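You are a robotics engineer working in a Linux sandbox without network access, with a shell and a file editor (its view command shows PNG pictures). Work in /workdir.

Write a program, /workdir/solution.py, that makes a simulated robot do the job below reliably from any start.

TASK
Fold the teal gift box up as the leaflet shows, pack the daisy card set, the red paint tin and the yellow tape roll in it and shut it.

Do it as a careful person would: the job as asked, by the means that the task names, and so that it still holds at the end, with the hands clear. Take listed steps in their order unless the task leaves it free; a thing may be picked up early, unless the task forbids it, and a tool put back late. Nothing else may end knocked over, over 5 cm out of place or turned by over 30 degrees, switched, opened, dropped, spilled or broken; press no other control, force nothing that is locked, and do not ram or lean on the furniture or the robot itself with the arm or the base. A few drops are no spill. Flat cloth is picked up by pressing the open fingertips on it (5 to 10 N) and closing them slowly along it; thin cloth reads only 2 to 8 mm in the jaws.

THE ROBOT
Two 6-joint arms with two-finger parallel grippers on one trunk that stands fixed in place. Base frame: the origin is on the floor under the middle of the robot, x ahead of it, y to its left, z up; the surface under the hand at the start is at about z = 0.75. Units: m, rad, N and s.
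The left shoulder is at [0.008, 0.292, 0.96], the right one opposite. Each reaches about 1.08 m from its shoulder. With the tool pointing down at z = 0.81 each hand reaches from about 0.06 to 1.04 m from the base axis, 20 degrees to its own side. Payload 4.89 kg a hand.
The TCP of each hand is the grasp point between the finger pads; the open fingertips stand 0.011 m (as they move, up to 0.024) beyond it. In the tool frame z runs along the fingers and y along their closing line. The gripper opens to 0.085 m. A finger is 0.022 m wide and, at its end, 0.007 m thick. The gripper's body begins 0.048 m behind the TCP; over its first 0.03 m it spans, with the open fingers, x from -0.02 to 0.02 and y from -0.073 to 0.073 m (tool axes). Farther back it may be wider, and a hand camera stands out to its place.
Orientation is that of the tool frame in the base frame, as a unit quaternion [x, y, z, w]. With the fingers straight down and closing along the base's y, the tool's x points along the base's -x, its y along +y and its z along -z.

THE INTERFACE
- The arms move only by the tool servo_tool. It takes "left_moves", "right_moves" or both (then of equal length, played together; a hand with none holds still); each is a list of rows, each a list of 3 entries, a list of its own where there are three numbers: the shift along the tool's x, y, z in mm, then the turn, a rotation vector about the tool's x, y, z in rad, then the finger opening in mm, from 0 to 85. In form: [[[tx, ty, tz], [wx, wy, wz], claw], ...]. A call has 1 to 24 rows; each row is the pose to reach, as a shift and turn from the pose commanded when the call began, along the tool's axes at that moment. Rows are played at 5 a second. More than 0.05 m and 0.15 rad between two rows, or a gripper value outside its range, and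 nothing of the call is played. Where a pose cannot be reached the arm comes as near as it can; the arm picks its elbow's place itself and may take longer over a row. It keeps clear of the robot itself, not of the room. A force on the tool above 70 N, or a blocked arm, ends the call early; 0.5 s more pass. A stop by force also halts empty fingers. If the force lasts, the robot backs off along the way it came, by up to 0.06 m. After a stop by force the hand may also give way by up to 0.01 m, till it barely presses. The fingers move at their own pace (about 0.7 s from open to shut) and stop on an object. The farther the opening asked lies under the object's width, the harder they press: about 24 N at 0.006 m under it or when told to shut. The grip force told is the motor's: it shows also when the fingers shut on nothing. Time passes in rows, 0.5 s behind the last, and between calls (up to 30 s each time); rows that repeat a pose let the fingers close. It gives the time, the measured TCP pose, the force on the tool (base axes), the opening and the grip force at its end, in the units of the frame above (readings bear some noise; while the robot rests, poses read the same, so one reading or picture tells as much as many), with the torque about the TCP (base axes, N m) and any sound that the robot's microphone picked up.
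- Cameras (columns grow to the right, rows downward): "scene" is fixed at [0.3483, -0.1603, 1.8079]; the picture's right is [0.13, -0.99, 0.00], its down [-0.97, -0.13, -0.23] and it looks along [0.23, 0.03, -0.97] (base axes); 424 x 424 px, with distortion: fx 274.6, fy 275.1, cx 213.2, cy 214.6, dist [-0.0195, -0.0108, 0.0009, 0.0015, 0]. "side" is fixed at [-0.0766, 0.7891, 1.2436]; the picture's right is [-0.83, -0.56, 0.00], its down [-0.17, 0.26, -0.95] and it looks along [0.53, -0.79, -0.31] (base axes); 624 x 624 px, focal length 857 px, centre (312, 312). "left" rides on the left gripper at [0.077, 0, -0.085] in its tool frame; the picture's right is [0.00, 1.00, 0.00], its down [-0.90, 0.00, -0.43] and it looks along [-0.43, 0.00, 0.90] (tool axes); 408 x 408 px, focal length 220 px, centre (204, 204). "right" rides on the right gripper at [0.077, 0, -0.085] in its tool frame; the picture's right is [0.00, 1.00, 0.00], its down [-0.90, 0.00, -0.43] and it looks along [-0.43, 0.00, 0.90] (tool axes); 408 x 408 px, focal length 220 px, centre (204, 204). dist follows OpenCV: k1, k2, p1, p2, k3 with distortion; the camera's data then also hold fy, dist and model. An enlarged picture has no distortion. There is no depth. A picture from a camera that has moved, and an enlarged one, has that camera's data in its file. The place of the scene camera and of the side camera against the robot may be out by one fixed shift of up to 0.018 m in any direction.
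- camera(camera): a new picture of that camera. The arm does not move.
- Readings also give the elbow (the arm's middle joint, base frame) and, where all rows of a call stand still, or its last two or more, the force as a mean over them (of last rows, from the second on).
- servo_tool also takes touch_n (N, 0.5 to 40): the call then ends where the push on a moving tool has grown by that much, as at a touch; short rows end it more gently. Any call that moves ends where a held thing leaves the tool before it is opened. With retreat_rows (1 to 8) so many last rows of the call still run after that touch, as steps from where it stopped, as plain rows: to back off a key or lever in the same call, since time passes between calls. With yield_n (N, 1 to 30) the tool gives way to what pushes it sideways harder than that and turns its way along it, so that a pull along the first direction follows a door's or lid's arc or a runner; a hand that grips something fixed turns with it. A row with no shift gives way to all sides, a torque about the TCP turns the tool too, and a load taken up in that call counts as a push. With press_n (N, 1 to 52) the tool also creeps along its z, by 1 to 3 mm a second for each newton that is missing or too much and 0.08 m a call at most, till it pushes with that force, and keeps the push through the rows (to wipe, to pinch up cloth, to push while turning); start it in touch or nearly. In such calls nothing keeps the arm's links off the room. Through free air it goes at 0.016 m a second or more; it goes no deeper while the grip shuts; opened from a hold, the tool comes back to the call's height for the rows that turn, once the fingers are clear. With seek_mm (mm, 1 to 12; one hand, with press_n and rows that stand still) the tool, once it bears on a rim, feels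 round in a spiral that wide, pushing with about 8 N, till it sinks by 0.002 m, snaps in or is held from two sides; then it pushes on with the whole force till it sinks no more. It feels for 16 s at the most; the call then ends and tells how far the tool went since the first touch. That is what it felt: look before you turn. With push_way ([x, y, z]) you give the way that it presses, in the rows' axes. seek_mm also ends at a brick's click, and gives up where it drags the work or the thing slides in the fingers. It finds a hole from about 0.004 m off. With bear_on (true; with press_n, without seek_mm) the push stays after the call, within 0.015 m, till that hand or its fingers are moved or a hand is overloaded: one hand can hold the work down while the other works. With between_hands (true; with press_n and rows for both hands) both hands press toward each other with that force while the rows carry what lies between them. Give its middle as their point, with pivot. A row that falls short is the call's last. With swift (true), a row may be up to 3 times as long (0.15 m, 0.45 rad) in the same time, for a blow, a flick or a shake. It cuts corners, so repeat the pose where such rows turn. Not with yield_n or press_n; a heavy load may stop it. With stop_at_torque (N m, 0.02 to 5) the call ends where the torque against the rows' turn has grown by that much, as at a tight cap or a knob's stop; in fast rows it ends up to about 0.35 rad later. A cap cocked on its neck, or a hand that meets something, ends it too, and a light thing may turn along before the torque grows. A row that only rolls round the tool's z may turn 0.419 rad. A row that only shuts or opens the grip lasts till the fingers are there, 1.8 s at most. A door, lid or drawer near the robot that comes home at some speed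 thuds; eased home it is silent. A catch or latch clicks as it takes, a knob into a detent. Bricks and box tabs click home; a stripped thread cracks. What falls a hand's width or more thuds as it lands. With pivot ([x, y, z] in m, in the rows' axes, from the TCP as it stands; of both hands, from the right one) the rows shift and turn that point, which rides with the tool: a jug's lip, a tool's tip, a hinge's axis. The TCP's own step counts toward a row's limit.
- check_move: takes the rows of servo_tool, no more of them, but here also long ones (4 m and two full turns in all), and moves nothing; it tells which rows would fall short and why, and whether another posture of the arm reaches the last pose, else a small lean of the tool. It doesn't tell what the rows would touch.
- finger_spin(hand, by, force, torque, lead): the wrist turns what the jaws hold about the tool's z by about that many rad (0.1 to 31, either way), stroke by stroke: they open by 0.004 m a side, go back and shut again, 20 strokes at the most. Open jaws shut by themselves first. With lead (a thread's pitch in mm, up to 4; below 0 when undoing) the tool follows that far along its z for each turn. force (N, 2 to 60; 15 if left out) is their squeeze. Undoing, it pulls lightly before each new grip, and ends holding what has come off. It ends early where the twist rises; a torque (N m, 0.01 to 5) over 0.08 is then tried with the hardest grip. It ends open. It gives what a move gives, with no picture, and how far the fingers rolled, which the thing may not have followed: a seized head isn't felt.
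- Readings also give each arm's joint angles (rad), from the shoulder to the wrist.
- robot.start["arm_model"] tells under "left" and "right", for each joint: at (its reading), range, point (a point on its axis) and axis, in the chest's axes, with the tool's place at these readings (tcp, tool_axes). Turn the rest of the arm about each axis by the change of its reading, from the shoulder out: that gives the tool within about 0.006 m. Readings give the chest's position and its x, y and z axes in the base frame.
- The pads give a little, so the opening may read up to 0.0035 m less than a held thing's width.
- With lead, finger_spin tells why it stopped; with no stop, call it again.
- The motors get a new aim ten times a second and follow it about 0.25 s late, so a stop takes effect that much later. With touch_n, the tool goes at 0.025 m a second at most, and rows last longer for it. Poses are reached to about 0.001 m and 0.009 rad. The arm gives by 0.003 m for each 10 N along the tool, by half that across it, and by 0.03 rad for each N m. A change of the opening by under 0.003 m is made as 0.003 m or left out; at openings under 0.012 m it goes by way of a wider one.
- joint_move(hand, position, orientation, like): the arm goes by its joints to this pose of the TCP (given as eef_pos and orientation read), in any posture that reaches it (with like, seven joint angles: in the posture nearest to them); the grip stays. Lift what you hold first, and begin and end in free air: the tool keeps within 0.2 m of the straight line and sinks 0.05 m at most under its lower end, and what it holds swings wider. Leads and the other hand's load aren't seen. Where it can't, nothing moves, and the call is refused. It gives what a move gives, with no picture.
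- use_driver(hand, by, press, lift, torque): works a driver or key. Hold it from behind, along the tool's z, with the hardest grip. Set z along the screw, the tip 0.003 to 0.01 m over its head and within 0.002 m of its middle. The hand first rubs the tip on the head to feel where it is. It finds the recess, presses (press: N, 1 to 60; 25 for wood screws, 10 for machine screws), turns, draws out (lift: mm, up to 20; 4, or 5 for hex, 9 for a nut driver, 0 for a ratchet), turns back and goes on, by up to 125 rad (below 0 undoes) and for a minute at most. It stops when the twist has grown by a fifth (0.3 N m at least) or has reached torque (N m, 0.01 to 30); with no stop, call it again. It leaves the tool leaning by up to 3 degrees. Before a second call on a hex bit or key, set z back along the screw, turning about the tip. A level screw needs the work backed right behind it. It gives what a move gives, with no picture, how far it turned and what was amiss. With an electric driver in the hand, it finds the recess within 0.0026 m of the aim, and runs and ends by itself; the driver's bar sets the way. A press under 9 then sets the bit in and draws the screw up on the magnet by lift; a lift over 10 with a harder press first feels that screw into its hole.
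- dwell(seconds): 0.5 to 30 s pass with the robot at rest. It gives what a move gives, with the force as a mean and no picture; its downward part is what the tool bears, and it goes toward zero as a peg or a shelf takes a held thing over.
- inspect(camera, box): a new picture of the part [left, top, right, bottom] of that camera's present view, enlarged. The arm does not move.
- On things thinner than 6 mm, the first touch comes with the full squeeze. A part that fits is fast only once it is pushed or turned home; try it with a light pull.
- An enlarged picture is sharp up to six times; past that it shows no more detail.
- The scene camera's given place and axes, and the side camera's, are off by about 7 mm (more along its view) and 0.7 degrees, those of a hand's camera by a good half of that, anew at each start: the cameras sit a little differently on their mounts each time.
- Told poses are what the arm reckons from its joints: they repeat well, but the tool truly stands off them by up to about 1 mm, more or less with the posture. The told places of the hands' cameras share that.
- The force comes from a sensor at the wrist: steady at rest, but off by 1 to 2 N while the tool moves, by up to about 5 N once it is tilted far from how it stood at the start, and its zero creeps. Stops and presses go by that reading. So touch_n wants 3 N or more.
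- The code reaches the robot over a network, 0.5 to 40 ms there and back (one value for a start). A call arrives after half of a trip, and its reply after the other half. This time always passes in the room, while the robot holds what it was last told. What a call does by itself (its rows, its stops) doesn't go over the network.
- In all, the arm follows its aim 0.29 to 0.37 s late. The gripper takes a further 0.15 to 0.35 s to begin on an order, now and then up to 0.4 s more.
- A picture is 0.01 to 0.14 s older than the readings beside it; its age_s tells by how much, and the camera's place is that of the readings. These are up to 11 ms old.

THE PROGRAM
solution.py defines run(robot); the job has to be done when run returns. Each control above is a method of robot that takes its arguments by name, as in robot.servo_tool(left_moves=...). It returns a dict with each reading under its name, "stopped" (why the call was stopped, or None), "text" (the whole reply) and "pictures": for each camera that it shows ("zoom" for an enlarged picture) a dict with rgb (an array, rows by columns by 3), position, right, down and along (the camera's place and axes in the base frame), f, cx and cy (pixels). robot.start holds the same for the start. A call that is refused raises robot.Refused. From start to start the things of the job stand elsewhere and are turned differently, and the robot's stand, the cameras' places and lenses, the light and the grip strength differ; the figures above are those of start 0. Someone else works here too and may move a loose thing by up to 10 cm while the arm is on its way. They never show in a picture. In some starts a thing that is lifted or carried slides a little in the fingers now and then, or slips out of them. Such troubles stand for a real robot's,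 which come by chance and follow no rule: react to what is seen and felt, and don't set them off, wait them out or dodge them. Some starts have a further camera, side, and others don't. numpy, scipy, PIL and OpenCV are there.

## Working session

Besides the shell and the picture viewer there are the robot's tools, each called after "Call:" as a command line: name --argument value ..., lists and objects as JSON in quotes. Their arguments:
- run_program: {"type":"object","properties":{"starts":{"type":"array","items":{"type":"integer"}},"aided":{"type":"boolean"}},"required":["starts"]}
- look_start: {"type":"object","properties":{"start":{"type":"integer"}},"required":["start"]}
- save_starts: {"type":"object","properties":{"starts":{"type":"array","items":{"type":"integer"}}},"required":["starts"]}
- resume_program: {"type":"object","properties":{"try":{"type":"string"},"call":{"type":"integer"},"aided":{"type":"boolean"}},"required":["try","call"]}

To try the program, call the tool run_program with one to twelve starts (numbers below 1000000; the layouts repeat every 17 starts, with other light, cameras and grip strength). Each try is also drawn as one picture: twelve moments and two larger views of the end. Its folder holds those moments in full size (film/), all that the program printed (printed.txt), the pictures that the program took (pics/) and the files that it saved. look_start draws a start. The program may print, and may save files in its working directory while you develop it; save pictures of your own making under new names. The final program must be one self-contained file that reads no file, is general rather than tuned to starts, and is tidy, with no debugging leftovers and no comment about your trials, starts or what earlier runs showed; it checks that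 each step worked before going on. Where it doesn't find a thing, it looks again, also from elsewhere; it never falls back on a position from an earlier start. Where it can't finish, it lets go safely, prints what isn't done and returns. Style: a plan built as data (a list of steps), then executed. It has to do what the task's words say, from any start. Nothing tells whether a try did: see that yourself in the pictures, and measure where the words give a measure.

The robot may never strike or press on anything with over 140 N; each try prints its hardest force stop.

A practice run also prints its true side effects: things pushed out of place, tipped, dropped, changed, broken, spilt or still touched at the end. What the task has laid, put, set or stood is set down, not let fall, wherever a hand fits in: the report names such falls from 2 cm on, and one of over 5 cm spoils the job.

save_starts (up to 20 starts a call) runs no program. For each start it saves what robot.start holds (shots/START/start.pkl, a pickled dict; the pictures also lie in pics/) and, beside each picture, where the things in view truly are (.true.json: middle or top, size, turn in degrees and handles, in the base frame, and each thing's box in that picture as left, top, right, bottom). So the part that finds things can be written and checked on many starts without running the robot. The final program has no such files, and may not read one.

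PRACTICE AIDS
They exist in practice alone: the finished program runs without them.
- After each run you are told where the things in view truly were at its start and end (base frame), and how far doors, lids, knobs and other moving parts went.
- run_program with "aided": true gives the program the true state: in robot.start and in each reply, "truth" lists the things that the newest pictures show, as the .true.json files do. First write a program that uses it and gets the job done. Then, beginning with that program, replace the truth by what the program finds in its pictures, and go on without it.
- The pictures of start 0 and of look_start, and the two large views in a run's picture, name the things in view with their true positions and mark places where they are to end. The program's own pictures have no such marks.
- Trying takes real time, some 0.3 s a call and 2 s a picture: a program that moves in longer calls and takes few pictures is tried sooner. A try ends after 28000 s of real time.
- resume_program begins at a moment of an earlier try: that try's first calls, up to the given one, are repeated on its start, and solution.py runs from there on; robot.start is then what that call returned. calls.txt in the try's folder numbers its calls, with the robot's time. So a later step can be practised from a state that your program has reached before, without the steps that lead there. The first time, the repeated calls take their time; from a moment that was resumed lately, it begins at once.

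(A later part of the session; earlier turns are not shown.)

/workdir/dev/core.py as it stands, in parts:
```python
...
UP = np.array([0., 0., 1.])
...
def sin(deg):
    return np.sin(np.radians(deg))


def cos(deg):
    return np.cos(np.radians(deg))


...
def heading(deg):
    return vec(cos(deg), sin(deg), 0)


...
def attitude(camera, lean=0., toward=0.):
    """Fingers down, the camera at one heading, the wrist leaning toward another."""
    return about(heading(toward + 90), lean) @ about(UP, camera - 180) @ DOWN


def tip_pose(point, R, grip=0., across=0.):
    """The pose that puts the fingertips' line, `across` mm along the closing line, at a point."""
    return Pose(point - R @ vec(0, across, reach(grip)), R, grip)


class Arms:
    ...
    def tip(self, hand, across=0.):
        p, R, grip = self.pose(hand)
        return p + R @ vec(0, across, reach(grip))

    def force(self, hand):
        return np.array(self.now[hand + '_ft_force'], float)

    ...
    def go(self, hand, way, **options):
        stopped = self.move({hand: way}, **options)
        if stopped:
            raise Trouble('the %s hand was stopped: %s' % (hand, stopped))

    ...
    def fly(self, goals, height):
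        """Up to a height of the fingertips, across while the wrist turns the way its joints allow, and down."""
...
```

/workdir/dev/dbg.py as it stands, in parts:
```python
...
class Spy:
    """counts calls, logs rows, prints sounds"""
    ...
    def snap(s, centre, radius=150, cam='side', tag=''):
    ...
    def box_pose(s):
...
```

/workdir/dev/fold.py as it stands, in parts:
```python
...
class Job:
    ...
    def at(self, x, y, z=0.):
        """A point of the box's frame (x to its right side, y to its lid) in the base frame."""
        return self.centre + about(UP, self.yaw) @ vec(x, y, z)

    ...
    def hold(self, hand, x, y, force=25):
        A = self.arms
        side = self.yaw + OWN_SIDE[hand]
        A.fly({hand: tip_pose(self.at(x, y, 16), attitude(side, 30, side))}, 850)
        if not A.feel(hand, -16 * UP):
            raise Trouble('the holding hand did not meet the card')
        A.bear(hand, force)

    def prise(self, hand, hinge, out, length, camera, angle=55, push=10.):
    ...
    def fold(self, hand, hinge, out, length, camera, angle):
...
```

```bash
cd /workdir; ls; cat dev/core.py
```

```text
__pycache__
dev
pics
runs
shots
solution.py
start0
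import numpy as np
import cv2
from collections import namedtuple
from scipy.spatial.transform import Rotation

HANDS = ('left', 'right')
UP = np.array([0., 0., 1.])
DOWN = np.diag([-1., 1., -1.])
CARD = 3.0
Pose = namedtuple('Pose', 'p R grip')


class Trouble(Exception):
    pass


def vec(*v):
    return np.array(v, float)


def sin(deg):
    return np.sin(np.radians(deg))


def cos(deg):
    return np.cos(np.radians(deg))


def about(axis, deg):
    return Rotation.from_rotvec(np.asarray(axis, float) * np.radians(deg)).as_matrix()


def heading(deg):
    return vec(cos(deg), sin(deg), 0)


def wrap(deg, period=360.):
    return (deg + period / 2) % period - period / 2


def reach(grip):
    """How far the fingertips stand beyond the TCP at this opening."""
    return np.sqrt(57.15 ** 2 - (grip / 2 - 6.2) ** 2) - 32.9


def attitude(camera, lean=0., toward=0.):
    """Fingers down, the camera at one heading, the wrist leaning toward another."""
    return about(heading(toward + 90), lean) @ about(UP, camera - 180) @ DOWN


def tip_pose(point, R, grip=0., across=0.):
    """The pose that puts the fingertips' line, `across` mm along the closing line, at a point."""
    return Pose(point - R @ vec(0, across, reach(grip)), R, grip)


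class Arms:
    def __init__(self, robot):
        self.robot = robot
        self.now = robot.start
        self.aim = {h: self.pose(h) for h in HANDS}

    def pose(self, hand):
        return Pose(np.array(self.now[hand + '_eef_pos']) * 1000,
                    Rotation.from_quat(self.now[hand + '_orientation']).as_matrix(),
                    float(np.clip(self.now[hand + '_gripper_width'] * 1000, 0, 85)))

    def tip(self, hand, across=0.):
        p, R, grip = self.pose(hand)
        return p + R @ vec(0, across, reach(grip))

    def force(self, hand):
        return np.array(self.now[hand + '_ft_force'], float)

    def play(self, paths, **options):
        for first in range(0, max(map(len, paths.values())), 24):
            rows = {}
            for hand, path in paths.items():
                p0, R0, _ = self.aim[hand]
                rows[hand + '_moves'] = [[(R0.T @ (p - p0)).tolist(), Rotation.from_matrix(R0.T @ R).as_rotvec().tolist(), float(grip)]
                                         for p, R, grip in path[first:first + 24]]
            self.now = self.robot.servo_tool(**rows, **options)
            for hand, path in paths.items():
                last = path[first:first + 24][-1]
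                exact = not (self.now['stopped'] or 'press_n' in options)
                self.aim[hand] = last if exact else self.pose(hand)._replace(grip=last.grip)
            if self.now['stopped']:
                return self.now['stopped']
        return None

    def move(self, ways, step=30., turn=7., hold=0, **options):
        """Takes each hand through its poses in straight rows; returns why it stopped, if it did."""
        ways = {h: [w] if isinstance(w, Pose) else list(w) for h, w in ways.items()}
        at = {h: self.aim[h] for h in ways}
        paths = {h: [] for h in ways}
        for i in range(max(map(len, ways.values()))):
            to = {h: w[min(i, len(w) - 1)] for h, w in ways.items()}
            spin = {h: Rotation.from_matrix(at[h].R.T @ to[h].R).as_rotvec() for h in ways}
            count = int(np.ceil(max(max(np.linalg.norm(to[h].p - at[h].p) / step,
                                        np.degrees(np.linalg.norm(spin[h])) / turn, 1) for h in ways) - 1e-6))
            for h in ways:
                for f in np.arange(1, count + 1) / count:
                    paths[h].append(Pose(at[h].p + f * (to[h].p - at[h].p),
                                         at[h].R @ Rotation.from_rotvec(f * spin[h]).as_matrix(),
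                                         at[h].grip + f * (to[h].grip - at[h].grip)))
            at = to
        return self.play({h: path + [path[-1]] * hold for h, path in paths.items()}, **options)

    def go(self, hand, way, **options):
        stopped = self.move({hand: way}, **options)
        if stopped:
            raise Trouble('the %s hand was stopped: %s' % (hand, stopped))

    def shifted(self, hand, shift):
        return self.aim[hand]._replace(p=self.aim[hand].p + shift)

    def grip(self, hand, opening):
        self.go(hand, self.aim[hand]._replace(grip=opening), hold=4)

    def feel(self, hand, shift, force=3.5, step=2.):
        """Moves by the shift until something is touched; tells whether it was."""
        return bool(self.move({hand: self.shifted(hand, shift)}, step=step, touch_n=force))

    def bear(self, hand, force):
        way = self.aim[hand].R.T @ -UP
        self.move({hand: self.aim[hand]}, hold=4, press_n=force, bear_on=True, push_way=way.tolist())

    def fly(self, goals, height):
        """Up to a height of the fingertips, across while the wrist turns the way its joints allow, and down."""
        ways = {}
        for hand, goal in goals.items():
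            ends = []
            for p, R, grip in (self.aim[hand], goal):
                tilt = np.cross(-UP, R[:, 2])
                tilt *= np.arccos(np.clip(-R[2, 2], -1, 1)) / max(np.linalg.norm(tilt), 1e-9)
                x = Rotation.from_rotvec(-tilt).apply(R[:, 0])
                shoulder = p - vec(60, 420 if hand == 'left' else -420, 0)
                middle = 180 + np.degrees(np.arctan2(shoulder[1], shoulder[0])) + (15 if hand == 'left' else -15)
                camera = middle + wrap(np.degrees(np.arctan2(x[1], x[0])) - middle)
                tip = p + R[:, 2] * reach(0)
                ends.append(np.r_[tip[:2], max(tip[2], height), tilt, camera])
            way = []
            for f in (0, 1 / 3, 2 / 3, 1):
                e = ends[0] + f * (ends[1] - ends[0])
                R = Rotation.from_rotvec(e[3:6]).as_matrix() @ attitude(e[6])
                way.append(Pose(e[:3] - R[:, 2] * reach(0), R, goal.grip if f else self.aim[hand].grip))
            ways[hand] = way + [goal]
        stopped = self.move(ways, step=40, turn=8)
        if stopped:
            raise Trouble('a hand was stopped on its way: %s' % stopped)
```

```bash
cd /workdir; cat dev/fold.py; cat dev/dbg.py; cat dev/e9.py; cat dev/mk.sh
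```

```text
HOME = vec(560, 50, 750)
MIDDLE = vec(0, 50, 0)
OWN_SIDE = {'left': 90., 'right': -90.}
REST = {'left': vec(520, 380, 950), 'right': vec(480, -230, 950)}
DRAG_POINTS = (((0, -130), (0, 245)), ((-112, 0), (112, 0)), ((-110, -88), (100, 180)), ((110, -88), (-100, 180)))


def other(hand):
    return 'left' if hand == 'right' else 'right'


class Job:
    def __init__(self, robot):
        self.robot = robot
        self.arms = Arms(robot)
        self.centre, self.yaw = HOME, 0.

    def at(self, x, y, z=0.):
        """A point of the box's frame (x to its right side, y to its lid) in the base frame."""
        return self.centre + about(UP, self.yaw) @ vec(x, y, z)

    def retire(self, *hands):
        self.arms.fly({h: tip_pose(REST[h], attitude(180)) for h in hands}, 850)

    def drag(self):
        A = self.arms
        p, R = self.at(*MIDDLE[:2], CARD), attitude(180)
        A.fly({'left': tip_pose(p + 8 * UP, R)}, 850)
        A.feel('left', -14 * UP)
        A.go('left', A.shifted('left', -5 * UP))
        A.go('left', A.shifted('left', HOME + MIDDLE + CARD * UP - p), step=12)
        A.go('left', A.shifted('left', 30 * UP))

    def swivel(self):
        A = self.arms
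        options = []
        for pair in DRAG_POINTS:
            for left, right in (pair, pair[::-1]):
                line = self.at(*left) - self.at(*right)
                off = wrap(np.degrees(np.arctan2(line[1], line[0])) - 90)
                if abs(off) < 55:
                    turn = np.clip(-wrap(self.yaw), -55 - off, 55 - off)
                    options.append((round(abs(turn)) - abs(off + turn / 2) / 100, turn, left, right))
        _, turn, *points = max(options)
        mid = self.at(*MIDDLE[:2])
        def pose(point, f, z):
            p = mid + f * (HOME + MIDDLE - mid) + about(UP, self.yaw + f * turn) @ (vec(*point, z) - MIDDLE)
            return tip_pose(p, attitude(180 + turn * (f - .5)))
        A.fly({h: pose(p, 0, 10) for h, p in zip(HANDS, points)}, 830)
        level = {}
        for h in HANDS:
            A.feel(h, -14 * UP)
            level[h] = A.tip(h)[2] - self.centre[2]
        A.move({h: [pose(p, f, level[h] - 5) for f in np.linspace(0, 1, 2 + int(abs(turn) / 4))] for h, p in zip(HANDS, points)}, step=14)
        A.move({h: A.shifted(h, 30 * UP) for h in HANDS})

    def hold(self, hand, x, y, force=25):
        A = self.arms
        side = self.yaw + OWN_SIDE[hand]
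        A.fly({hand: tip_pose(self.at(x, y, 16), attitude(side, 30, side))}, 850)
        if not A.feel(hand, -16 * UP):
            raise Trouble('the holding hand did not meet the card')
        A.bear(hand, force)

    def prise(self, hand, hinge, out, length, camera, angle=55, push=10.):
        A = self.arms
        u, R = heading(self.yaw + out), attitude(self.yaw + camera)
        face = -6 * np.sign(R[:, 1] @ u)
        def pose(r, a, z):
            return tip_pose(self.at(*hinge) + r * cos(a) * u + (z + r * sin(a)) * UP, R, 0, face)
        A.fly({hand: pose(length + 5, 0, 6)}, 830)
        A.feel(hand, -12 * UP, force=3)
        z = A.tip(hand)[2] - self.centre[2] + 0.4
        A.go(hand, pose(length + 5, 0, z), hold=1)
        zero = A.force(hand)
        r = length - 3
        A.go(hand, pose(r, 0, z), step=2, hold=1)
        f = (A.force(hand) - zero) @ u
        r -= np.clip((push - f) / 1.85, -2, 5)
        A.go(hand, [pose(r, 0, z)] + [pose(r, a, z) for a in np.linspace(0, angle, 12)], hold=1)
        print('prise z %.1f f %.1f r %.1f' % (z, f, r), A.force(hand) - zero)
        A.go(hand, pose(length + 12, angle - 15, z + 4), step=6)

    def scoop_pose(self, hinge, out, camera, r, a, lean=None, grip=40.):
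        u = heading(self.yaw + out)
        R = attitude(self.yaw + camera, min(40, (180 - a) / 2) if lean is None else lean, self.yaw + out)
        p = self.at(*hinge, CARD / 2) + (r * cos(a) + CARD / 2 * sin(a)) * u + (r * sin(a) - CARD / 2 * cos(a)) * UP
        p[2] = max(p[2], self.centre[2] + 4.5 * (a < 90))
        return tip_pose(p, R, grip, grip / 2 * np.sign(R[:, 1] @ u))

    def fold(self, hand, hinge, out, length, camera, angle):
        A = self.arms
        self.prise(hand, hinge, out, length, camera)
        pose = lambda r, a: self.scoop_pose(hinge, out, camera, r, a)
        r = 0.68 * length
        A.go(hand, [pose(length + 14, 25), pose(length + 8, 0)])
        A.go(hand, [pose(r, 0)] + [pose(r, a) for a in np.linspace(15, angle, 16)], step=5, hold=1)
        print('folded', A.force(hand))
        A.go(hand, [pose(r, a) for a in np.linspace(angle - 10, 70, 6)] + [pose(length + 15, 60)], step=10)

    def ear(self, hand, side, end, slope=74.):
        A = self.arms
        u, t = side * heading(self.yaw), end * heading(self.yaw + 90)
        up, inward = cos(slope) * u + sin(slope) * UP, cos(slope) * UP - sin(slope) * u
        R = attitude(self.yaw + 90 * end, 90 - slope, self.yaw + 90 - 90 * side)
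        root = self.at(91.4 * side, 65.7 * end, CARD / 2) + 12 * up
        def pose(a, gap=0.):
            half = max(11 * abs(sin(a)) + 6 * abs(cos(a)), 7 * abs(sin(a)) + 13 * abs(cos(a))) + CARD / 2 + gap
            return tip_pose(root + 27 * (cos(a) * t + sin(a) * inward) + half * (sin(a) * t - cos(a) * inward), R)
        start = pose(0, 10)
        A.fly({hand: start._replace(p=start.p + 45 * up)}, 830)
        A.go(hand, start, step=12)
        A.go(hand, [pose(a) for a in np.linspace(0, 180, 19)] + [pose(180, -2)], step=10, hold=1)
        print('ear', A.force(hand))
        back = pose(70, 4)
        A.go(hand, [pose(a) for a in (160, 135, 110, 85)] + [back, back._replace(p=back.p + 45 * up)], step=20)

np.set_printoptions(precision=1, suppress=True, linewidth=160)
import pickle
class Spy:
    """counts calls, logs rows, prints sounds"""
    def __init__(s, robot):
        s.r = robot; s.start = robot.start; s.Refused = robot.Refused; s.n = 0; s.truth = robot.start.get('truth', []); s.cams = {}
        s.log = open('log.txt', 'w')
    def __getattr__(s, name):
        f = getattr(s.r, name)
        def call(**kw):
            r = f(**kw); s.n += 1
            if r.get('pictures') and 'truth' in r: s.truth = r['truth']
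            if name == 'camera': s.cams[kw['camera']] = r['pictures'][kw['camera']]
            extra = [l for l in r['text'].split('\n') if not l.startswith(('t:', 'left_', 'right_', 'chest', 'left joints', 'right joints')) and 'as much as was asked' not in l and 'times; it has' not in l and l.strip()]
            if extra and name == 'servo_tool': print(f'   [{s.n}] TEXT', ' / '.join(extra)[:200])
            if 'left_eef_pos' in r:
                s.log.write(f"{s.n} {name} t={r['t']} " + ' | '.join(f"{np.array(r[h+'_eef_pos'])*1000} F{np.array(r[h+'_ft_force'])} w{r[h+'_gripper_width']*1000:.1f} q{list(r[h+'_joint angles'])}" for h in HANDS) + '\n'); s.log.flush()
            return r
        return call
    def snap(s, centre, radius=150, cam='side', tag=''):
        if cam not in s.cams: s.camera(camera=cam)
        p = s.cams[cam]
        d = np.array(centre) / 1000 - p['position']; z = d @ p['along']
        u, v = p['cx'] + p['f'] * (d @ p['right']) / z, p['cy'] + p['f'] * (d @ p['down']) / z
        N = p['rgb'].shape[0]; k = min(p['f'] * radius / 1000 / z, N / 2)
        u, v = np.clip([u, v], k, N - k)
        s.inspect(camera=cam, box=[int(u - k), int(v - k), int(u + k), int(v + k)])
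        o = []
        for t in s.truth:
            if 'now' in t and abs(t['now']) > 0.6: o.append(''.join(w[0] for w in t['name'].split()[3:]).upper() + f"={t['now']:.0f}")
            if t['name'] == 'teal gift box': o.append(f"box{t['centre']} {t['yaw']} t{t['tilt']}")
        print(f'[{s.n}] {tag}:', ' '.join(sorted(o)))
    def thing(s, name):
        return next(t for t in s.truth if t['name'] == name)
    def box_pose(s):
        M = {'back wall': (0, 69.1), 'front wall': (0, -69.1), 'left side': (-91.4, 0), 'right side': (91.4, 0)}
        A, B = [(0, 0)], [s.thing('teal gift box')['centre'][:2]]
        for t in s.truth:
            n = t['name'].replace('teal gift box ', '')
            if n in M: A.append(M[n]); B.append(t['pivot'][:2])
        A, B = np.array(A, float), np.array(B) * 1000
        a0, b0 = A.mean(0), B.mean(0); H = (A - a0).T @ (B - b0)
        a = np.degrees(np.arctan2(H[0, 1] - H[1, 0], H[0, 0] + H[1, 1])) if len(A) > 2 else s.thing('teal gift box')['yaw']
        c = b0 - about(UP, a)[:2, :2] @ a0
        return vec(c[0], c[1], 750), a

def run(robot):
    spy = Spy(robot); J = Job(spy); A = J.arms
    def loc():
        spy.camera(camera='scene'); J.centre, J.yaw = spy.box_pose(); print(f'[{spy.n}] box', J.centre, round(J.yaw, 1))
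    A.move({'left': tip_pose(vec(600, 150, 950), attitude(180)), 'right': tip_pose(vec(450, -400, 1000), attitude(180))})
    for name, w, spot in (('red paint tin', 49, (700, 520)), ('daisy card set', 55, (400, 520))):
        t = spy.thing(name); c = vec(*t['centre'][:2], 0.752) * 1000
        R = attitude(180 + wrap(t['yaw'], 180))
        at = lambda p, g, R=R: tip_pose(p, R, w)._replace(grip=g)
        A.go('left', [at(c + 100 * UP, 80), at(c + 20 * UP, 80)]); A.go('left', at(c, 80), step=8)
        A.grip('left', w - 4)
        s = vec(*spot, 752); R = attitude(180)
        A.go('left', [at(c + 80 * UP, w - 4), at(s + 80 * UP, w - 4, R), at(s + 6 * UP, w - 4, R)])
        A.feel('left', -10 * UP); A.grip('left', 80); A.go('left', A.shifted('left', 80 * UP))
    loc(); J.drag(); loc()
    for i in range(3):
        if abs(J.yaw) > 4: J.swivel(); loc()
    J.retire('left'); loc()
    J.hold('right', 0, -20)
    J.fold('left', (91.4, 20), 0, 38.4, 90, 146); spy.snap(J.at(0, 0, 30), tag='right side')
    J.fold('left', (-91.4, 20), 180, 38.4, 90, 146); spy.snap(J.at(0, 0, 30), tag='left side')
    J.ear('left', -1, 1); spy.snap(J.at(0, 0, 30), tag='ear')
    J.ear('left', 1, 1); spy.snap(J.at(0, 0, 30), tag='ear')
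    J.retire('left', 'right'); loc()
    J.hold('left', 0, 20)
    J.ear('right', -1, -1); J.ear('right', 1, -1); spy.snap(J.at(0, 0, 30), tag='ear')
    J.retire('right'); spy.snap(J.at(0, 0, 30), cam='scene', tag='ear')
#!/bin/bash
cd /workdir; cat "$@" > solution.py; python3 -m py_compile solution.py
```

```bash
cd /workdir; ls runs; ls runs/015_start9; sed -n 36,75p runs/015_start9/log.txt | cut -c1-260; sed -n 36,75p runs/015_start9/calls.txt | cut -c1-200
```

```text
002_start9
003_start9
004_start9
005_start9
006_start9
007_start9
008_start9
009_start9
010_start9
011_start9
012_start9
013_start9
014_start9
015_start9
calls.txt
film
film.png
log.txt
pics
printed.txt
solution.py
41 servo_tool t=84.5 [519.8 379.6 973.7] F[ 0.   0.2 -0.4] w0.0 q[-0.208, -0.028, 0.0, 2.046, 2.018, 1.569, -0.202] | [560.6  18.7 786.4] F[ 0.1 -1.  -0.9] w0.0 q[0.34, 0.646, 0.0, 1.894, 2.738, 1.087, -1.168]
42 servo_tool t=86.1 [519.8 379.6 973.7] F[ 0.1  0.4 -0.3] w0.0 q[-0.208, -0.028, 0.0, 2.046, 2.018, 1.569, -0.202] | [560.5  18.7 779.1] F[-0.2 -2.1  0. ] w0.0 q[0.34, 0.66, 0.0, 1.894, 2.754, 1.087, -1.166]
43 servo_tool t=87.8 [519.3 379.5 974. ] F[ 0.2  0.3 -0.3] w0.0 q[-0.208, -0.028, 0.0, 2.046, 2.018, 1.569, -0.202] | [560.4  18.5 778.5] F[-5.9 -3.  24.8] w0.0 q[0.337, 0.663, 0.0, 1.897, 2.765, 1.08, -1.169]
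44 servo_tool t=92.3 [704.1  69.3 780. ] F[-0.2 -0.1  0.5] w0.0 q[0.312, 0.803, 0.0, 1.408, 2.215, 1.566, -1.265] | [560.5  18.5 778.5] F[-5.1 -2.3 24.9] w0.0 q[0.337, 0.663, 0.0, 1.897, 2.765, 1.08, -1.169]
45 servo_tool t=93.8 [703.3  69.  774.4] F[0.  0.3 0.3] w0.0 q[0.314, 0.81, 0.0, 1.41, 2.225, 1.566, -1.265] | [560.6  18.5 778.5] F[-5.3 -2.5 24.5] w0.0 q[0.337, 0.663, 0.0, 1.897, 2.765, 1.08, -1.169]
46 servo_tool t=94.9 [701.8  68.1 774.8] F[0.3 0.4 0.2] w0.0 q[0.318, 0.812, 0.0, 1.405, 2.211, 1.574, -1.269] | [560.6  18.5 778.5] F[-5.6 -2.5 24.8] w0.0 q[0.337, 0.663, 0.0, 1.897, 2.765, 1.08, -1.169]
47 servo_tool t=96.5 [695.1  68.4 776.4] F[1.9 0.6 3.6] w0.0 q[0.321, 0.796, 0.0, 1.431, 2.225, 1.574, -1.265] | [560.6  18.5 778.5] F[-5.1 -2.7 24.2] w0.0 q[0.337, 0.665, 0.0, 1.897, 2.765, 1.08, -1.169]
48 servo_tool t=100.0 [676.5  68.4 800. ] F[ 0.1  0.4 -0.2] w0.0 q[0.33, 0.733, 0.0, 1.478, 2.206, 1.574, -1.258] | [560.7  18.5 778.5] F[-5.  -2.1 24.6] w0.0 q[0.337, 0.665, 0.0, 1.897, 2.765, 1.08, -1.169]
49 servo_tool t=101.4 [697.5  68.7 810.8] F[-0.1  0.2 -0.1] w0.0 q[0.319, 0.754, 0.0, 1.403, 2.152, 1.574, -1.267] | [560.7  18.5 778.5] F[-5.1 -2.3 25. ] w0.0 q[0.337, 0.665, 0.0, 1.897, 2.765, 1.08, -1.169]
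50 servo_tool t=103.4 [698.8  68.  784.5] F[0.2 0.  2. ] w40.3 q[0.267, 1.213, 0.0, 0.553, 1.084, 1.419, -1.375] | [560.7  18.5 778.5] F[-5.  -2.1 25.2] w0.0 q[0.337, 0.665, 0.0, 1.897, 2.765, 1.08, -1.169]
51 servo_tool t=108.8 [624.1  69.5 798.5] F[0.1 0.2 0.9] w40.3 q[0.312, 0.787, 0.0, 1.323, 1.745, 1.464, -1.295] | [560.8  18.6 778.5] F[-4.5 -2.1 24.1] w0.0 q[0.337, 0.665, 0.0, 1.897, 2.765, 1.08, -1.169]
52 servo_tool t=110.1 [619.2  69.2 794.9] F[0.1 0.3 0.9] w40.3 q[0.323, 0.745, 0.0, 1.415, 1.874, 1.485, -1.276] | [560.8  18.6 778.5] F[-4.5 -2.7 24.5] w0.0 q[0.337, 0.665, 0.0, 1.897, 2.765, 1.08, -1.169]
53 servo_tool t=112.5 [680.1  68.9 826.5] F[0.  0.1 1.3] w40.3 q[0.271, 1.11, 0.0, 0.653, 1.077, 1.41, -1.377] | [560.9  18.6 778.5] F[-4.3 -2.3 24. ] w0.0 q[0.337, 0.665, 0.0, 1.897, 2.765, 1.08, -1.169]
56 servo_tool t=115.6 [420.8  73.4 779.8] F[0.1 0.3 0.9] w0.0 q[0.497, 0.408, 0.0, 2.154, 2.56, 1.578, -1.089] | [560.9  18.6 778.5] F[-4.4 -2.4 25.4] w0.0 q[0.337, 0.665, 0.0, 1.897, 2.766, 1.08, -1.169]
57 servo_tool t=117.1 [420.7  73.1 774.1] F[-0.5  0.4  0.4] w0.0 q[0.497, 0.422, 0.0, 2.157, 2.578, 1.576, -1.087] | [560.9  18.6 778.5] F[-3.  -2.9 24.8] w0.0 q[0.339, 0.665, 0.0, 1.897, 2.766, 1.082, -1.169]
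58 servo_tool t=118.2 [420.3  73.2 774.3] F[-0.3  0.4  0.3] w0.0 q[0.494, 0.421, 0.0, 2.161, 2.581, 1.569, -1.093] | [560.9  18.6 778.5] F[-3.3 -2.6 24.4] w0.0 q[0.339, 0.665, 0.0, 1.897, 2.766, 1.082, -1.169]
59 servo_tool t=119.8 [426.7  72.9 774. ] F[-4.6  1.   0.4] w0.0 q[0.487, 0.429, 0.0, 2.145, 2.569, 1.567, -1.1] | [560.9  18.6 778.5] F[-3.  -2.6 24.3] w0.0 q[0.339, 0.665, 0.0, 1.897, 2.768, 1.082, -1.169]
60 servo_tool t=123.2 [445.3  72.7 800.8] F[-0.2  0.3 -0.3] w0.0 q[0.471, 0.391, 0.0, 2.094, 2.484, 1.569, -1.115] | [562.8  18.3 778.3] F[-0.4 -2.7 23.6] w0.0 q[0.337, 0.665, 0.0, 1.895, 2.768, 1.08, -1.169]
61 servo_tool t=124.7 [425.2  73.2 810.4] F[ 0.3  0.1 -0.3] w0.0 q[0.489, 0.342, 0.0, 2.131, 2.475, 1.569, -1.096] | [562.8  18.3 778.3] F[ 0.  -3.2 23.2] w0.0 q[0.337, 0.665, 0.0, 1.895, 2.768, 1.08, -1.169]
62 servo_tool t=126.7 [424.2  72.6 784.8] F[-0.1 -0.2 -2.5] w40.0 q[0.686, 0.625, 0.0, 2.395, 3.601, 1.981, -1.025] | [562.8  18.3 778.3] F[-0.2 -2.4 24.1] w0.0 q[0.337, 0.665, 0.0, 1.895, 2.768, 1.08, -1.169]
63 servo_tool t=132.1 [498.3  71.9 798.4] F[-0.4  0.1 -1.1] w40.0 q[0.503, 0.478, 0.0, 2.173, 2.979, 1.74, -1.11] | [562.8  18.3 778.3] F[-0.4 -2.6 23.5] w0.0 q[0.337, 0.665, 0.0, 1.895, 2.768, 1.08, -1.169]
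64 servo_tool t=133.4 [502.7  71.5 794.6] F[-0.5  0.5 -0.6] w40.0 q[0.487, 0.478, 0.0, 2.129, 2.873, 1.707, -1.117] | [562.8  18.3 778.3] F[-0.2 -2.8 23.6] w0.0 q[0.337, 0.667, 0.0, 1.895, 2.768, 1.08, -1.169]
65 servo_tool t=135.8 [442.4  72.6 826.2] F[ 0.2  0.  -3.3] w40.0 q[0.658, 0.496, 0.0, 2.372, 3.457, 1.965, -1.049] | [562.8  18.4 778.3] F[-0.1 -2.6 23.5] w0.0 q[0.337, 0.667, 0.0, 1.895, 2.768, 1.08, -1.169]
67 servo_tool t=137.6 [425.3 145.6 822.2] F[ 0.   0.3 -0.6] w0.0 q[0.401, 0.232, 0.0, 2.407, 2.894, 1.672, -1.201] | [562.7  18.3 778.3] F[ 1.5 -2.5 23.4] w0.0 q[0.337, 0.665, 0.0, 1.895, 2.77, 1.08, -1.169]
68 servo_tool t=139.2 [437.6 145.4 778.7] F[-0.3  0.2 -0.8] w0.0 q[0.391, 0.386, 0.0, 2.402, 3.044, 1.669, -1.211] | [562.7  18.4 778.4] F[ 1.4 -3.8 23.3] w0.0 q[0.337, 0.665, 0.0, 1.895, 2.772, 1.082, -1.169]
69 servo_tool t=144.0 [472.4  91.4 789.2] F[ 0.2  0.3 -0.5] w0.0 q[0.471, 0.436, 0.0, 2.224, 2.909, 1.689, -1.133] | [562.7  18.4 778.4] F[ 1.3 -3.6 23.3] w0.0 q[0.337, 0.665, 0.0, 1.895, 2.772, 1.082, -1.169]
70 servo_tool t=146.3 [466.7 144.2 833.9] F[ 0.1  0.5 -1.2] w0.0 q[0.367, 0.258, 0.0, 2.311, 2.829, 1.663, -1.234] | [562.7  18.4 778.3] F[ 0.2 -1.1 25.3] w0.0 q[0.337, 0.667, 0.0, 1.895, 2.772, 1.08, -1.169]
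72 servo_tool t=148.5 [699.6 140.6 821.8] F[-0.3  0.2  1.4] w0.0 q[0.201, 0.794, 0.0, 1.244, 1.761, 1.52, -1.396] | [562.6  18.3 778.3] F[ 1.5 -0.6 26. ] w0.0 q[0.335, 0.667, 0.0, 1.897, 2.775, 1.079, -1.169]
73 servo_tool t=150.0 [687.  141.1 778.6] F[0.2 0.3 1.2] w0.0 q[0.204, 0.819, 0.0, 1.323, 1.868, 1.52, -1.393] | [562.6  18.4 778.3] F[ 1.8 -1.2 25.7] w0.0 q[0.335, 0.667, 0.0, 1.899, 2.777, 1.08, -1.169]
74 servo_tool t=154.8 [651.1  87.7 788.7] F[-0.3  0.6  1.3] w0.0 q[0.286, 0.784, 0.0, 1.361, 1.876, 1.497, -1.314] | [562.6  18.4 778.3] F[ 1.4 -1.2 25.6] w0.0 q[0.335, 0.667, 0.0, 1.899, 2.777, 1.08, -1.169]
75 servo_tool t=157.0 [658.1 140.8 833.7] F[-0.3  0.2  0.4] w0.0 q[0.211, 0.695, 0.0, 1.393, 1.813, 1.517, -1.386] | [562.6  18.4 778.3] F[ 1.7 -0.5 25.5] w0.0 q[0.335, 0.667, 0.0, 1.899, 2.777, 1.08, -1.169]
77 servo_tool t=161.8 [521.5 380.  973.4] F[-0.2  0.2 -0.1] w0.0 q[-0.208, -0.024, 0.0, 2.04, 2.016, 1.569, -0.208] | [ 480.6 -228.4  964.2] F[-0.8  0.4  0.8] w0.0 q[0.136, -0.01, 0.0, 2.053, 2.033, 1.576, 0.134]
79 servo_tool t=166.2 [564.3  80.9 786.3] F[ 0.3 -0.6  1.3] w0.0 q[0.159, 0.562, 0.0, 2.012, 2.646, 1.049, -1.424] | [ 480.6 -228.4  964.2] F[-0.1 -0.1  0.3] w0.0 q[0.136, -0.01, 0.0, 2.053, 2.033, 1.576, 0.134]
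80 servo_tool t=168.0 [564.5  81.2 779.2] F[ 0.6 -0.1  2. ] w0.0 q[0.159, 0.579, 0.0, 2.014, 2.663, 1.051, -1.422] | [ 480.6 -228.4  964.2] F[-0.1 -0.4 -0.2] w0.0 q[0.136, -0.01, 0.0, 2.053, 2.033, 1.576, 0.134]
81 servo_tool t=169.6 [564.5  81.3 778.5] F[-5.4  0.  26.4] w0.0 q[0.157, 0.583, 0.0, 2.014, 2.669, 1.042, -1.428] | [ 480.1 -228.4  964.5] F[ 0.2 -0.3 -0.2] w0.0 q[0.136, -0.01, 0.0, 2.053, 2.033, 1.576, 0.134]
82 servo_tool t=173.0 [564.5  81.4 778.5] F[-2.7 -1.2 26.2] w0.0 q[0.155, 0.583, 0.0, 2.018, 2.676, 1.042, -1.428] | [421.4 -38.2 812. ] F[0.8 0.1 0.6] w0.0 q[0.635, 0.382, 0.0, 2.192, 2.787, 1.742, -0.93]
83 servo_tool t=174.5 [564.5  81.4 778.5] F[-2.3 -1.  25.3] w0.0 q[0.155, 0.583, 0.0, 2.018, 2.676, 1.042, -1.428] | [432.  -38.7 775.8] F[-9.1 -3.1 18.1] w0.0 q[0.62, 0.483, 0.0, 2.185, 2.885, 1.737, -0.944]
84 servo_tool t=179.3 [564.7  81.4 778.5] F[-2.2 -0.7 25.7] w0.0 q[0.155, 0.583, 0.0, 2.018, 2.676, 1.042, -1.428] | [471.   14.5 778.9] F[ 0.3 -0.1 -0.3] w0.0 q[0.66, 0.567, 0.0, 1.993, 2.77, 1.747, -0.906]
85 servo_tool t=181.5 [564.7  81.4 778.5] F[-2.3 -0.6 25.6] w0.0 q[0.155, 0.583, 0.0, 2.018, 2.676, 1.042, -1.428] | [463.7 -38.5 823.9] F[ 0.6 -0.3 -0.4] w0.0 q[0.585, 0.401, 0.0, 2.11, 2.735, 1.731, -0.981]
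86 servo_tool t=183.8 [564.8  81.5 778.5] F[-3.  -1.9 23.9] w0.0 q[0.155, 0.583, 0.0, 2.016, 2.674, 1.042, -1.428] | [696.  -45.6 810.2] F[-0.3  0.3  1. ] w0.0 q[0.319, 0.895, 0.0, 1.087, 1.707, 1.478, -1.237]
36 77.1 s servo_tool
37 78.0 s servo_tool
38 78.0 s camera
39 80.4 s servo_tool
40 80.4 s camera
41 84.5 s servo_tool
42 86.1 s servo_tool
43 87.8 s servo_tool
44 92.3 s servo_tool
45 93.8 s servo_tool
46 94.9 s servo_tool
47 96.5 s servo_tool
48 100.0 s servo_tool
49 101.4 s servo_tool
50 103.4 s servo_tool
51 108.8 s servo_tool
52 110.1 s servo_tool
53 112.5 s servo_tool
54 112.5 s camera
55 112.5 s inspect
56 115.6 s servo_tool
57 117.1 s servo_tool
58 118.2 s servo_tool
59 119.8 s servo_tool
60 123.2 s servo_tool
61 124.7 s servo_tool
62 126.7 s servo_tool
63 132.1 s servo_tool
64 133.4 s servo_tool
65 135.8 s servo_tool
66 135.8 s inspect
67 137.6 s servo_tool
68 139.2 s servo_tool
69 144.0 s servo_tool
70 146.3 s servo_tool
71 146.3 s inspect
72 148.5 s servo_tool
73 150.0 s servo_tool
74 154.8 s servo_tool
75 157.0 s servo_tool
```

View /workdir/start0/pics/000_side.png

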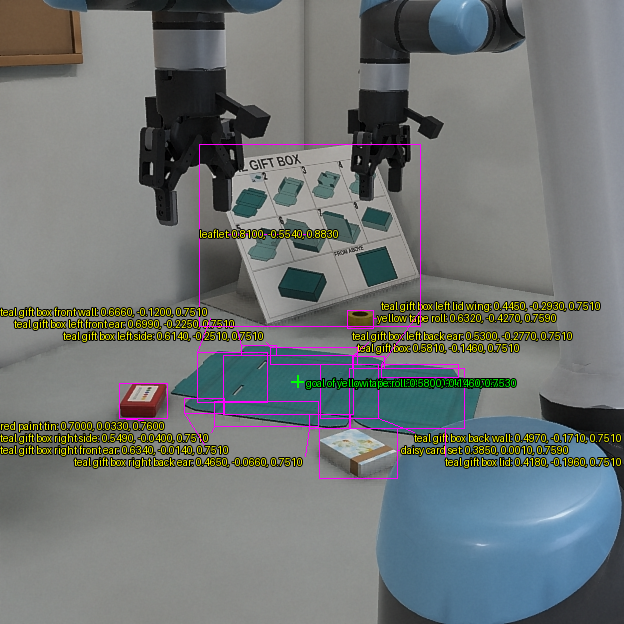

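```bash
cd /workdir; python3 - <<'E'
import re
s=open('dev/fold.py').read()
a=s.index("    def prise("); b=s.index("    def scoop_pose")
s=s[:a]+'''    def prise(self, hand, hinge, out, length, camera, angle=50, push=14.):
        A = self.arms
        u, R = heading(self.yaw + out), attitude(self.yaw + camera)
        face = -6 * np.sign(R[:, 1] @ u)
        def pose(r, a, z):
            return tip_pose(self.at(*hinge) + r * cos(a) * u + (z + r * sin(a)) * UP, R, 0, face)
        A.fly({hand: pose(length + 5, 0, 5)}, 830)
        A.go(hand, A.aim[hand], hold=2)
        zero = A.force(hand)
        A.go(hand, pose(length + 5, 0, -2.5), step=2, hold=3)
        z = A.tip(hand)[2] - self.centre[2]
        print('table z %.1f' % z, A.force(hand) - zero)
        r = length - 5
        A.go(hand, [pose(length + 5, 0, z - 1), pose(r, 0, z - 1)], step=2, hold=3)
        f = (A.force(hand) - zero) @ u
        print('edge', A.tip(hand, face) - self.at(*hinge), A.force(hand) - zero)
        r -= np.clip((push - f) / 1.85, -2, 5)
        A.go(hand, [pose(r, 0, z - 1)] + [pose(r, a, z) for a in np.linspace(0, 15, 4)], hold=1)
        print('prise r %.1f' % r, A.tip(hand, face) - self.at(*hinge), A.force(hand) - zero)
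        A.go(hand, [pose(r, a, z) for a in np.linspace(20, angle, 7)], hold=1)
        print('prise r %.1f' % r, A.tip(hand, face) - self.at(*hinge), A.force(hand) - zero)
        A.go(hand, pose(length + 12, angle - 15, z + 4), step=6)

'''+s[b:]
s=s.replace("force=25):","force=40):")
open('dev/fold.py','w').write(s)
E
cat > dev/e10.py <<'E'

def run(robot):
    spy = Spy(robot); J = Job(spy); A = J.arms
    def loc():
        spy.camera(camera='scene'); J.centre, J.yaw = spy.box_pose(); print(f'[{spy.n}] box', J.centre, round(J.yaw, 1))
    loc()
    J.hold('right', 0, -20)
    J.fold('left', (91.4, 20), 0, 38.4, 90, 146); spy.snap(J.at(0, 0, 30), tag='right side')
    J.fold('left', (-91.4, 20), 180, 38.4, 90, 146); spy.snap(J.at(0, 0, 30), tag='left side')
E
dev/mk.sh dev/core.py dev/dbg.py dev/fold.py dev/e10.py
```

```text
(no output)
```

Call:
resume_program --try "015_start9" --call 40 --aided true

```text
start 9: the program ran to its end; ended at 140 s after 29 calls; force stops 0; side effects: gift box is still touched; picture: runs/016_start9/film.png
truly, at the start (base frame, m): teal gift box middle [0.614, -0.215, 0.751], turned -87.0 degrees; daisy card set middle [0.406, -0.076, 0.759], turned -8.0 degrees; teal gift box inside top [0.616, -0.215, 0.753], turned -87.0 degrees; red paint tin middle [0.681, 0.016, 0.76], turned 17.0 degrees; yellow tape roll middle [0.62, -0.418, 0.759], turned 82.0 degrees; teal gift box right front ear middle [0.531, -0.331, 0.751], turned to 0.0 degrees (shut 90.0, open 0.0); teal gift box right side middle [0.621, -0.326, 0.751], turned to 0.0 degrees (shut 90.0, open 0.0); teal gift box right back ear middle [0.708, -0.32, 0.751], turned to 0.0 degrees (shut 90.0, open 0.0); teal gift box front wall middle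 [0.526, -0.221, 0.751], turned to -0.0 degrees (shut 90.0, open 0.0); teal gift box wall top middle [0.504, -0.222, 0.751], turned to -0.0 degrees (shut 90.0, open 0.0); teal gift box inner wall middle [0.482, -0.223, 0.751], turned to 0.0 degrees (shut 90.0, open 0.0); teal gift box left side middle [0.607, -0.105, 0.751], turned to 0.0 degrees (shut 90.0, open 0.0); teal gift box left front ear middle [0.518, -0.111, 0.751], turned to 0.0 degrees (shut 90.0, open 0.0); leaflet middle [0.84, -0.6, 0.883], turned -101.0 degrees; teal gift box left back ear middle [0.695, -0.1, 0.751], turned to 0.0 degrees (shut 90.0, open 0.0); teal gift box back wall middle [0.702, -0.21, 0.751], turned to -0.0 degrees (shut 90.0, open 0.0)
truly, at the end (base frame, m): teal gift box middle [0.564, 0.051, 0.751], turned -2.0 degrees; daisy card set middle [0.398, 0.52, 0.759], turned 0.0 degrees; teal gift box inside top [0.564, 0.052, 0.753], turned -2.0 degrees; red paint tin middle [0.701, 0.52, 0.76], turned 0.0 degrees; yellow tape roll middle [0.62, -0.418, 0.759], turned 82.0 degrees; teal gift box front wall middle [0.562, -0.038, 0.752], turned to 0.0 degrees (shut 90.0, open 0.0); teal gift box left side middle [0.465, 0.053, 0.769], turned to 68.4 degrees (shut 90.0, open 0.0); teal gift box wall top middle [0.561, -0.06, 0.752], turned to -0.0 degrees (shut 90.0, open 0.0); teal gift box left back ear middle [0.468, 0.141, 0.769], turned to 0.0 degrees (shut 90.0, open 0.0); teal gift box right side middle [0.662, 0.048, 0.77], turned to 70.7 degrees (shut 90.0, open 0.0); teal gift box inner wall middle [0.56, -0.082, 0.752], turned to 0.0 degrees (shut 90.0, open 0.0); teal gift box right front ear middle [0.66, -0.041, 0.769], turned to -1.0 degrees (shut 90.0, open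 0.0); teal gift box left front ear middle [0.463, -0.036, 0.769], turned to 0.0 degrees (shut 90.0, open 0.0); teal gift box back wall middle [0.566, 0.139, 0.752], turned to 0.0 degrees (shut 90.0, open 0.0); teal gift box right back ear middle [0.664, 0.136, 0.769], turned to -1.0 degrees (shut 90.0, open 0.0); teal gift box left lid wing middle [0.468, 0.227, 0.752], turned to 0.0 degrees (shut 90.0, open 0.0)
truly, parts that move: teal gift box right front ear turns from 90 (shut) to 0 (open) degrees: 0 at the start, -1 to 0 on the way, -1 at the end; teal gift box right side turns from 90 (shut) to 0 (open) degrees: 0 at the start, 0 to 134.7 on the way, 70.7 at the end; teal gift box right back ear turns from 90 (shut) to 0 (open) degrees: 0 at the start, -1 to 0.1 on the way, -1 at the end; teal gift box front wall turns from 90 (shut) to 0 (open) degrees: -0 at the start, -0 to -0 on the way, 0 at the end; teal gift box wall top turns from 90 (shut) to 0 (open) degrees: -0 at the start, -0 to -0 on the way, -0 at the end; teal gift box inner wall turns from 90 (shut) to 0 (open) degrees: 0 at the start, 0 to 0.1 on the way, 0 at the end; teal gift box left side turns from 90 (shut) to 0 (open) degrees: 0 at the start, 0 to 133.4 on the way, 68.4 at the end; teal gift box left front ear turns from 90 (shut) to 0 (open) degrees: 0 at the start, 0 to 0 on the way, 0 at the end
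[1] box [560.8  50.6 750. ] -0.9
table z 0.2 [-2.2  1.9  6.7]
edge [37.1 -0.6 -0.1] [11.5 -0.9  0.6]
prise r 32.1 [35.3 -0.5  9.4] [14.3 -2.3 -2.1]
prise r 32.1 [24.3  0.  27.9] [10.8  0.5  3.5]
folded [5.  1.7 4.5]
[17] right side: RBE=-1 RFE=-1 RS=71 box[0.561, 0.051, 0.751] -1.0 t0
table z -0.1 [-2.4  2.   7.5]
edge [-36.7   0.7  -0. ] [-10.7   2.    6.8]
prise r 31.6 [-34.5   1.3   6.1] [-8.2  0.2 -2.5]
prise r 31.6 [-24.9   1.3  23.8] [-12.6   3.1   3.3]
folded [-2.3  0.7  4.2]
[29] left side: LS=68 RBE=-1 RFE=-1 RS=71 box[0.564, 0.051, 0.751] -2.0 t0
```

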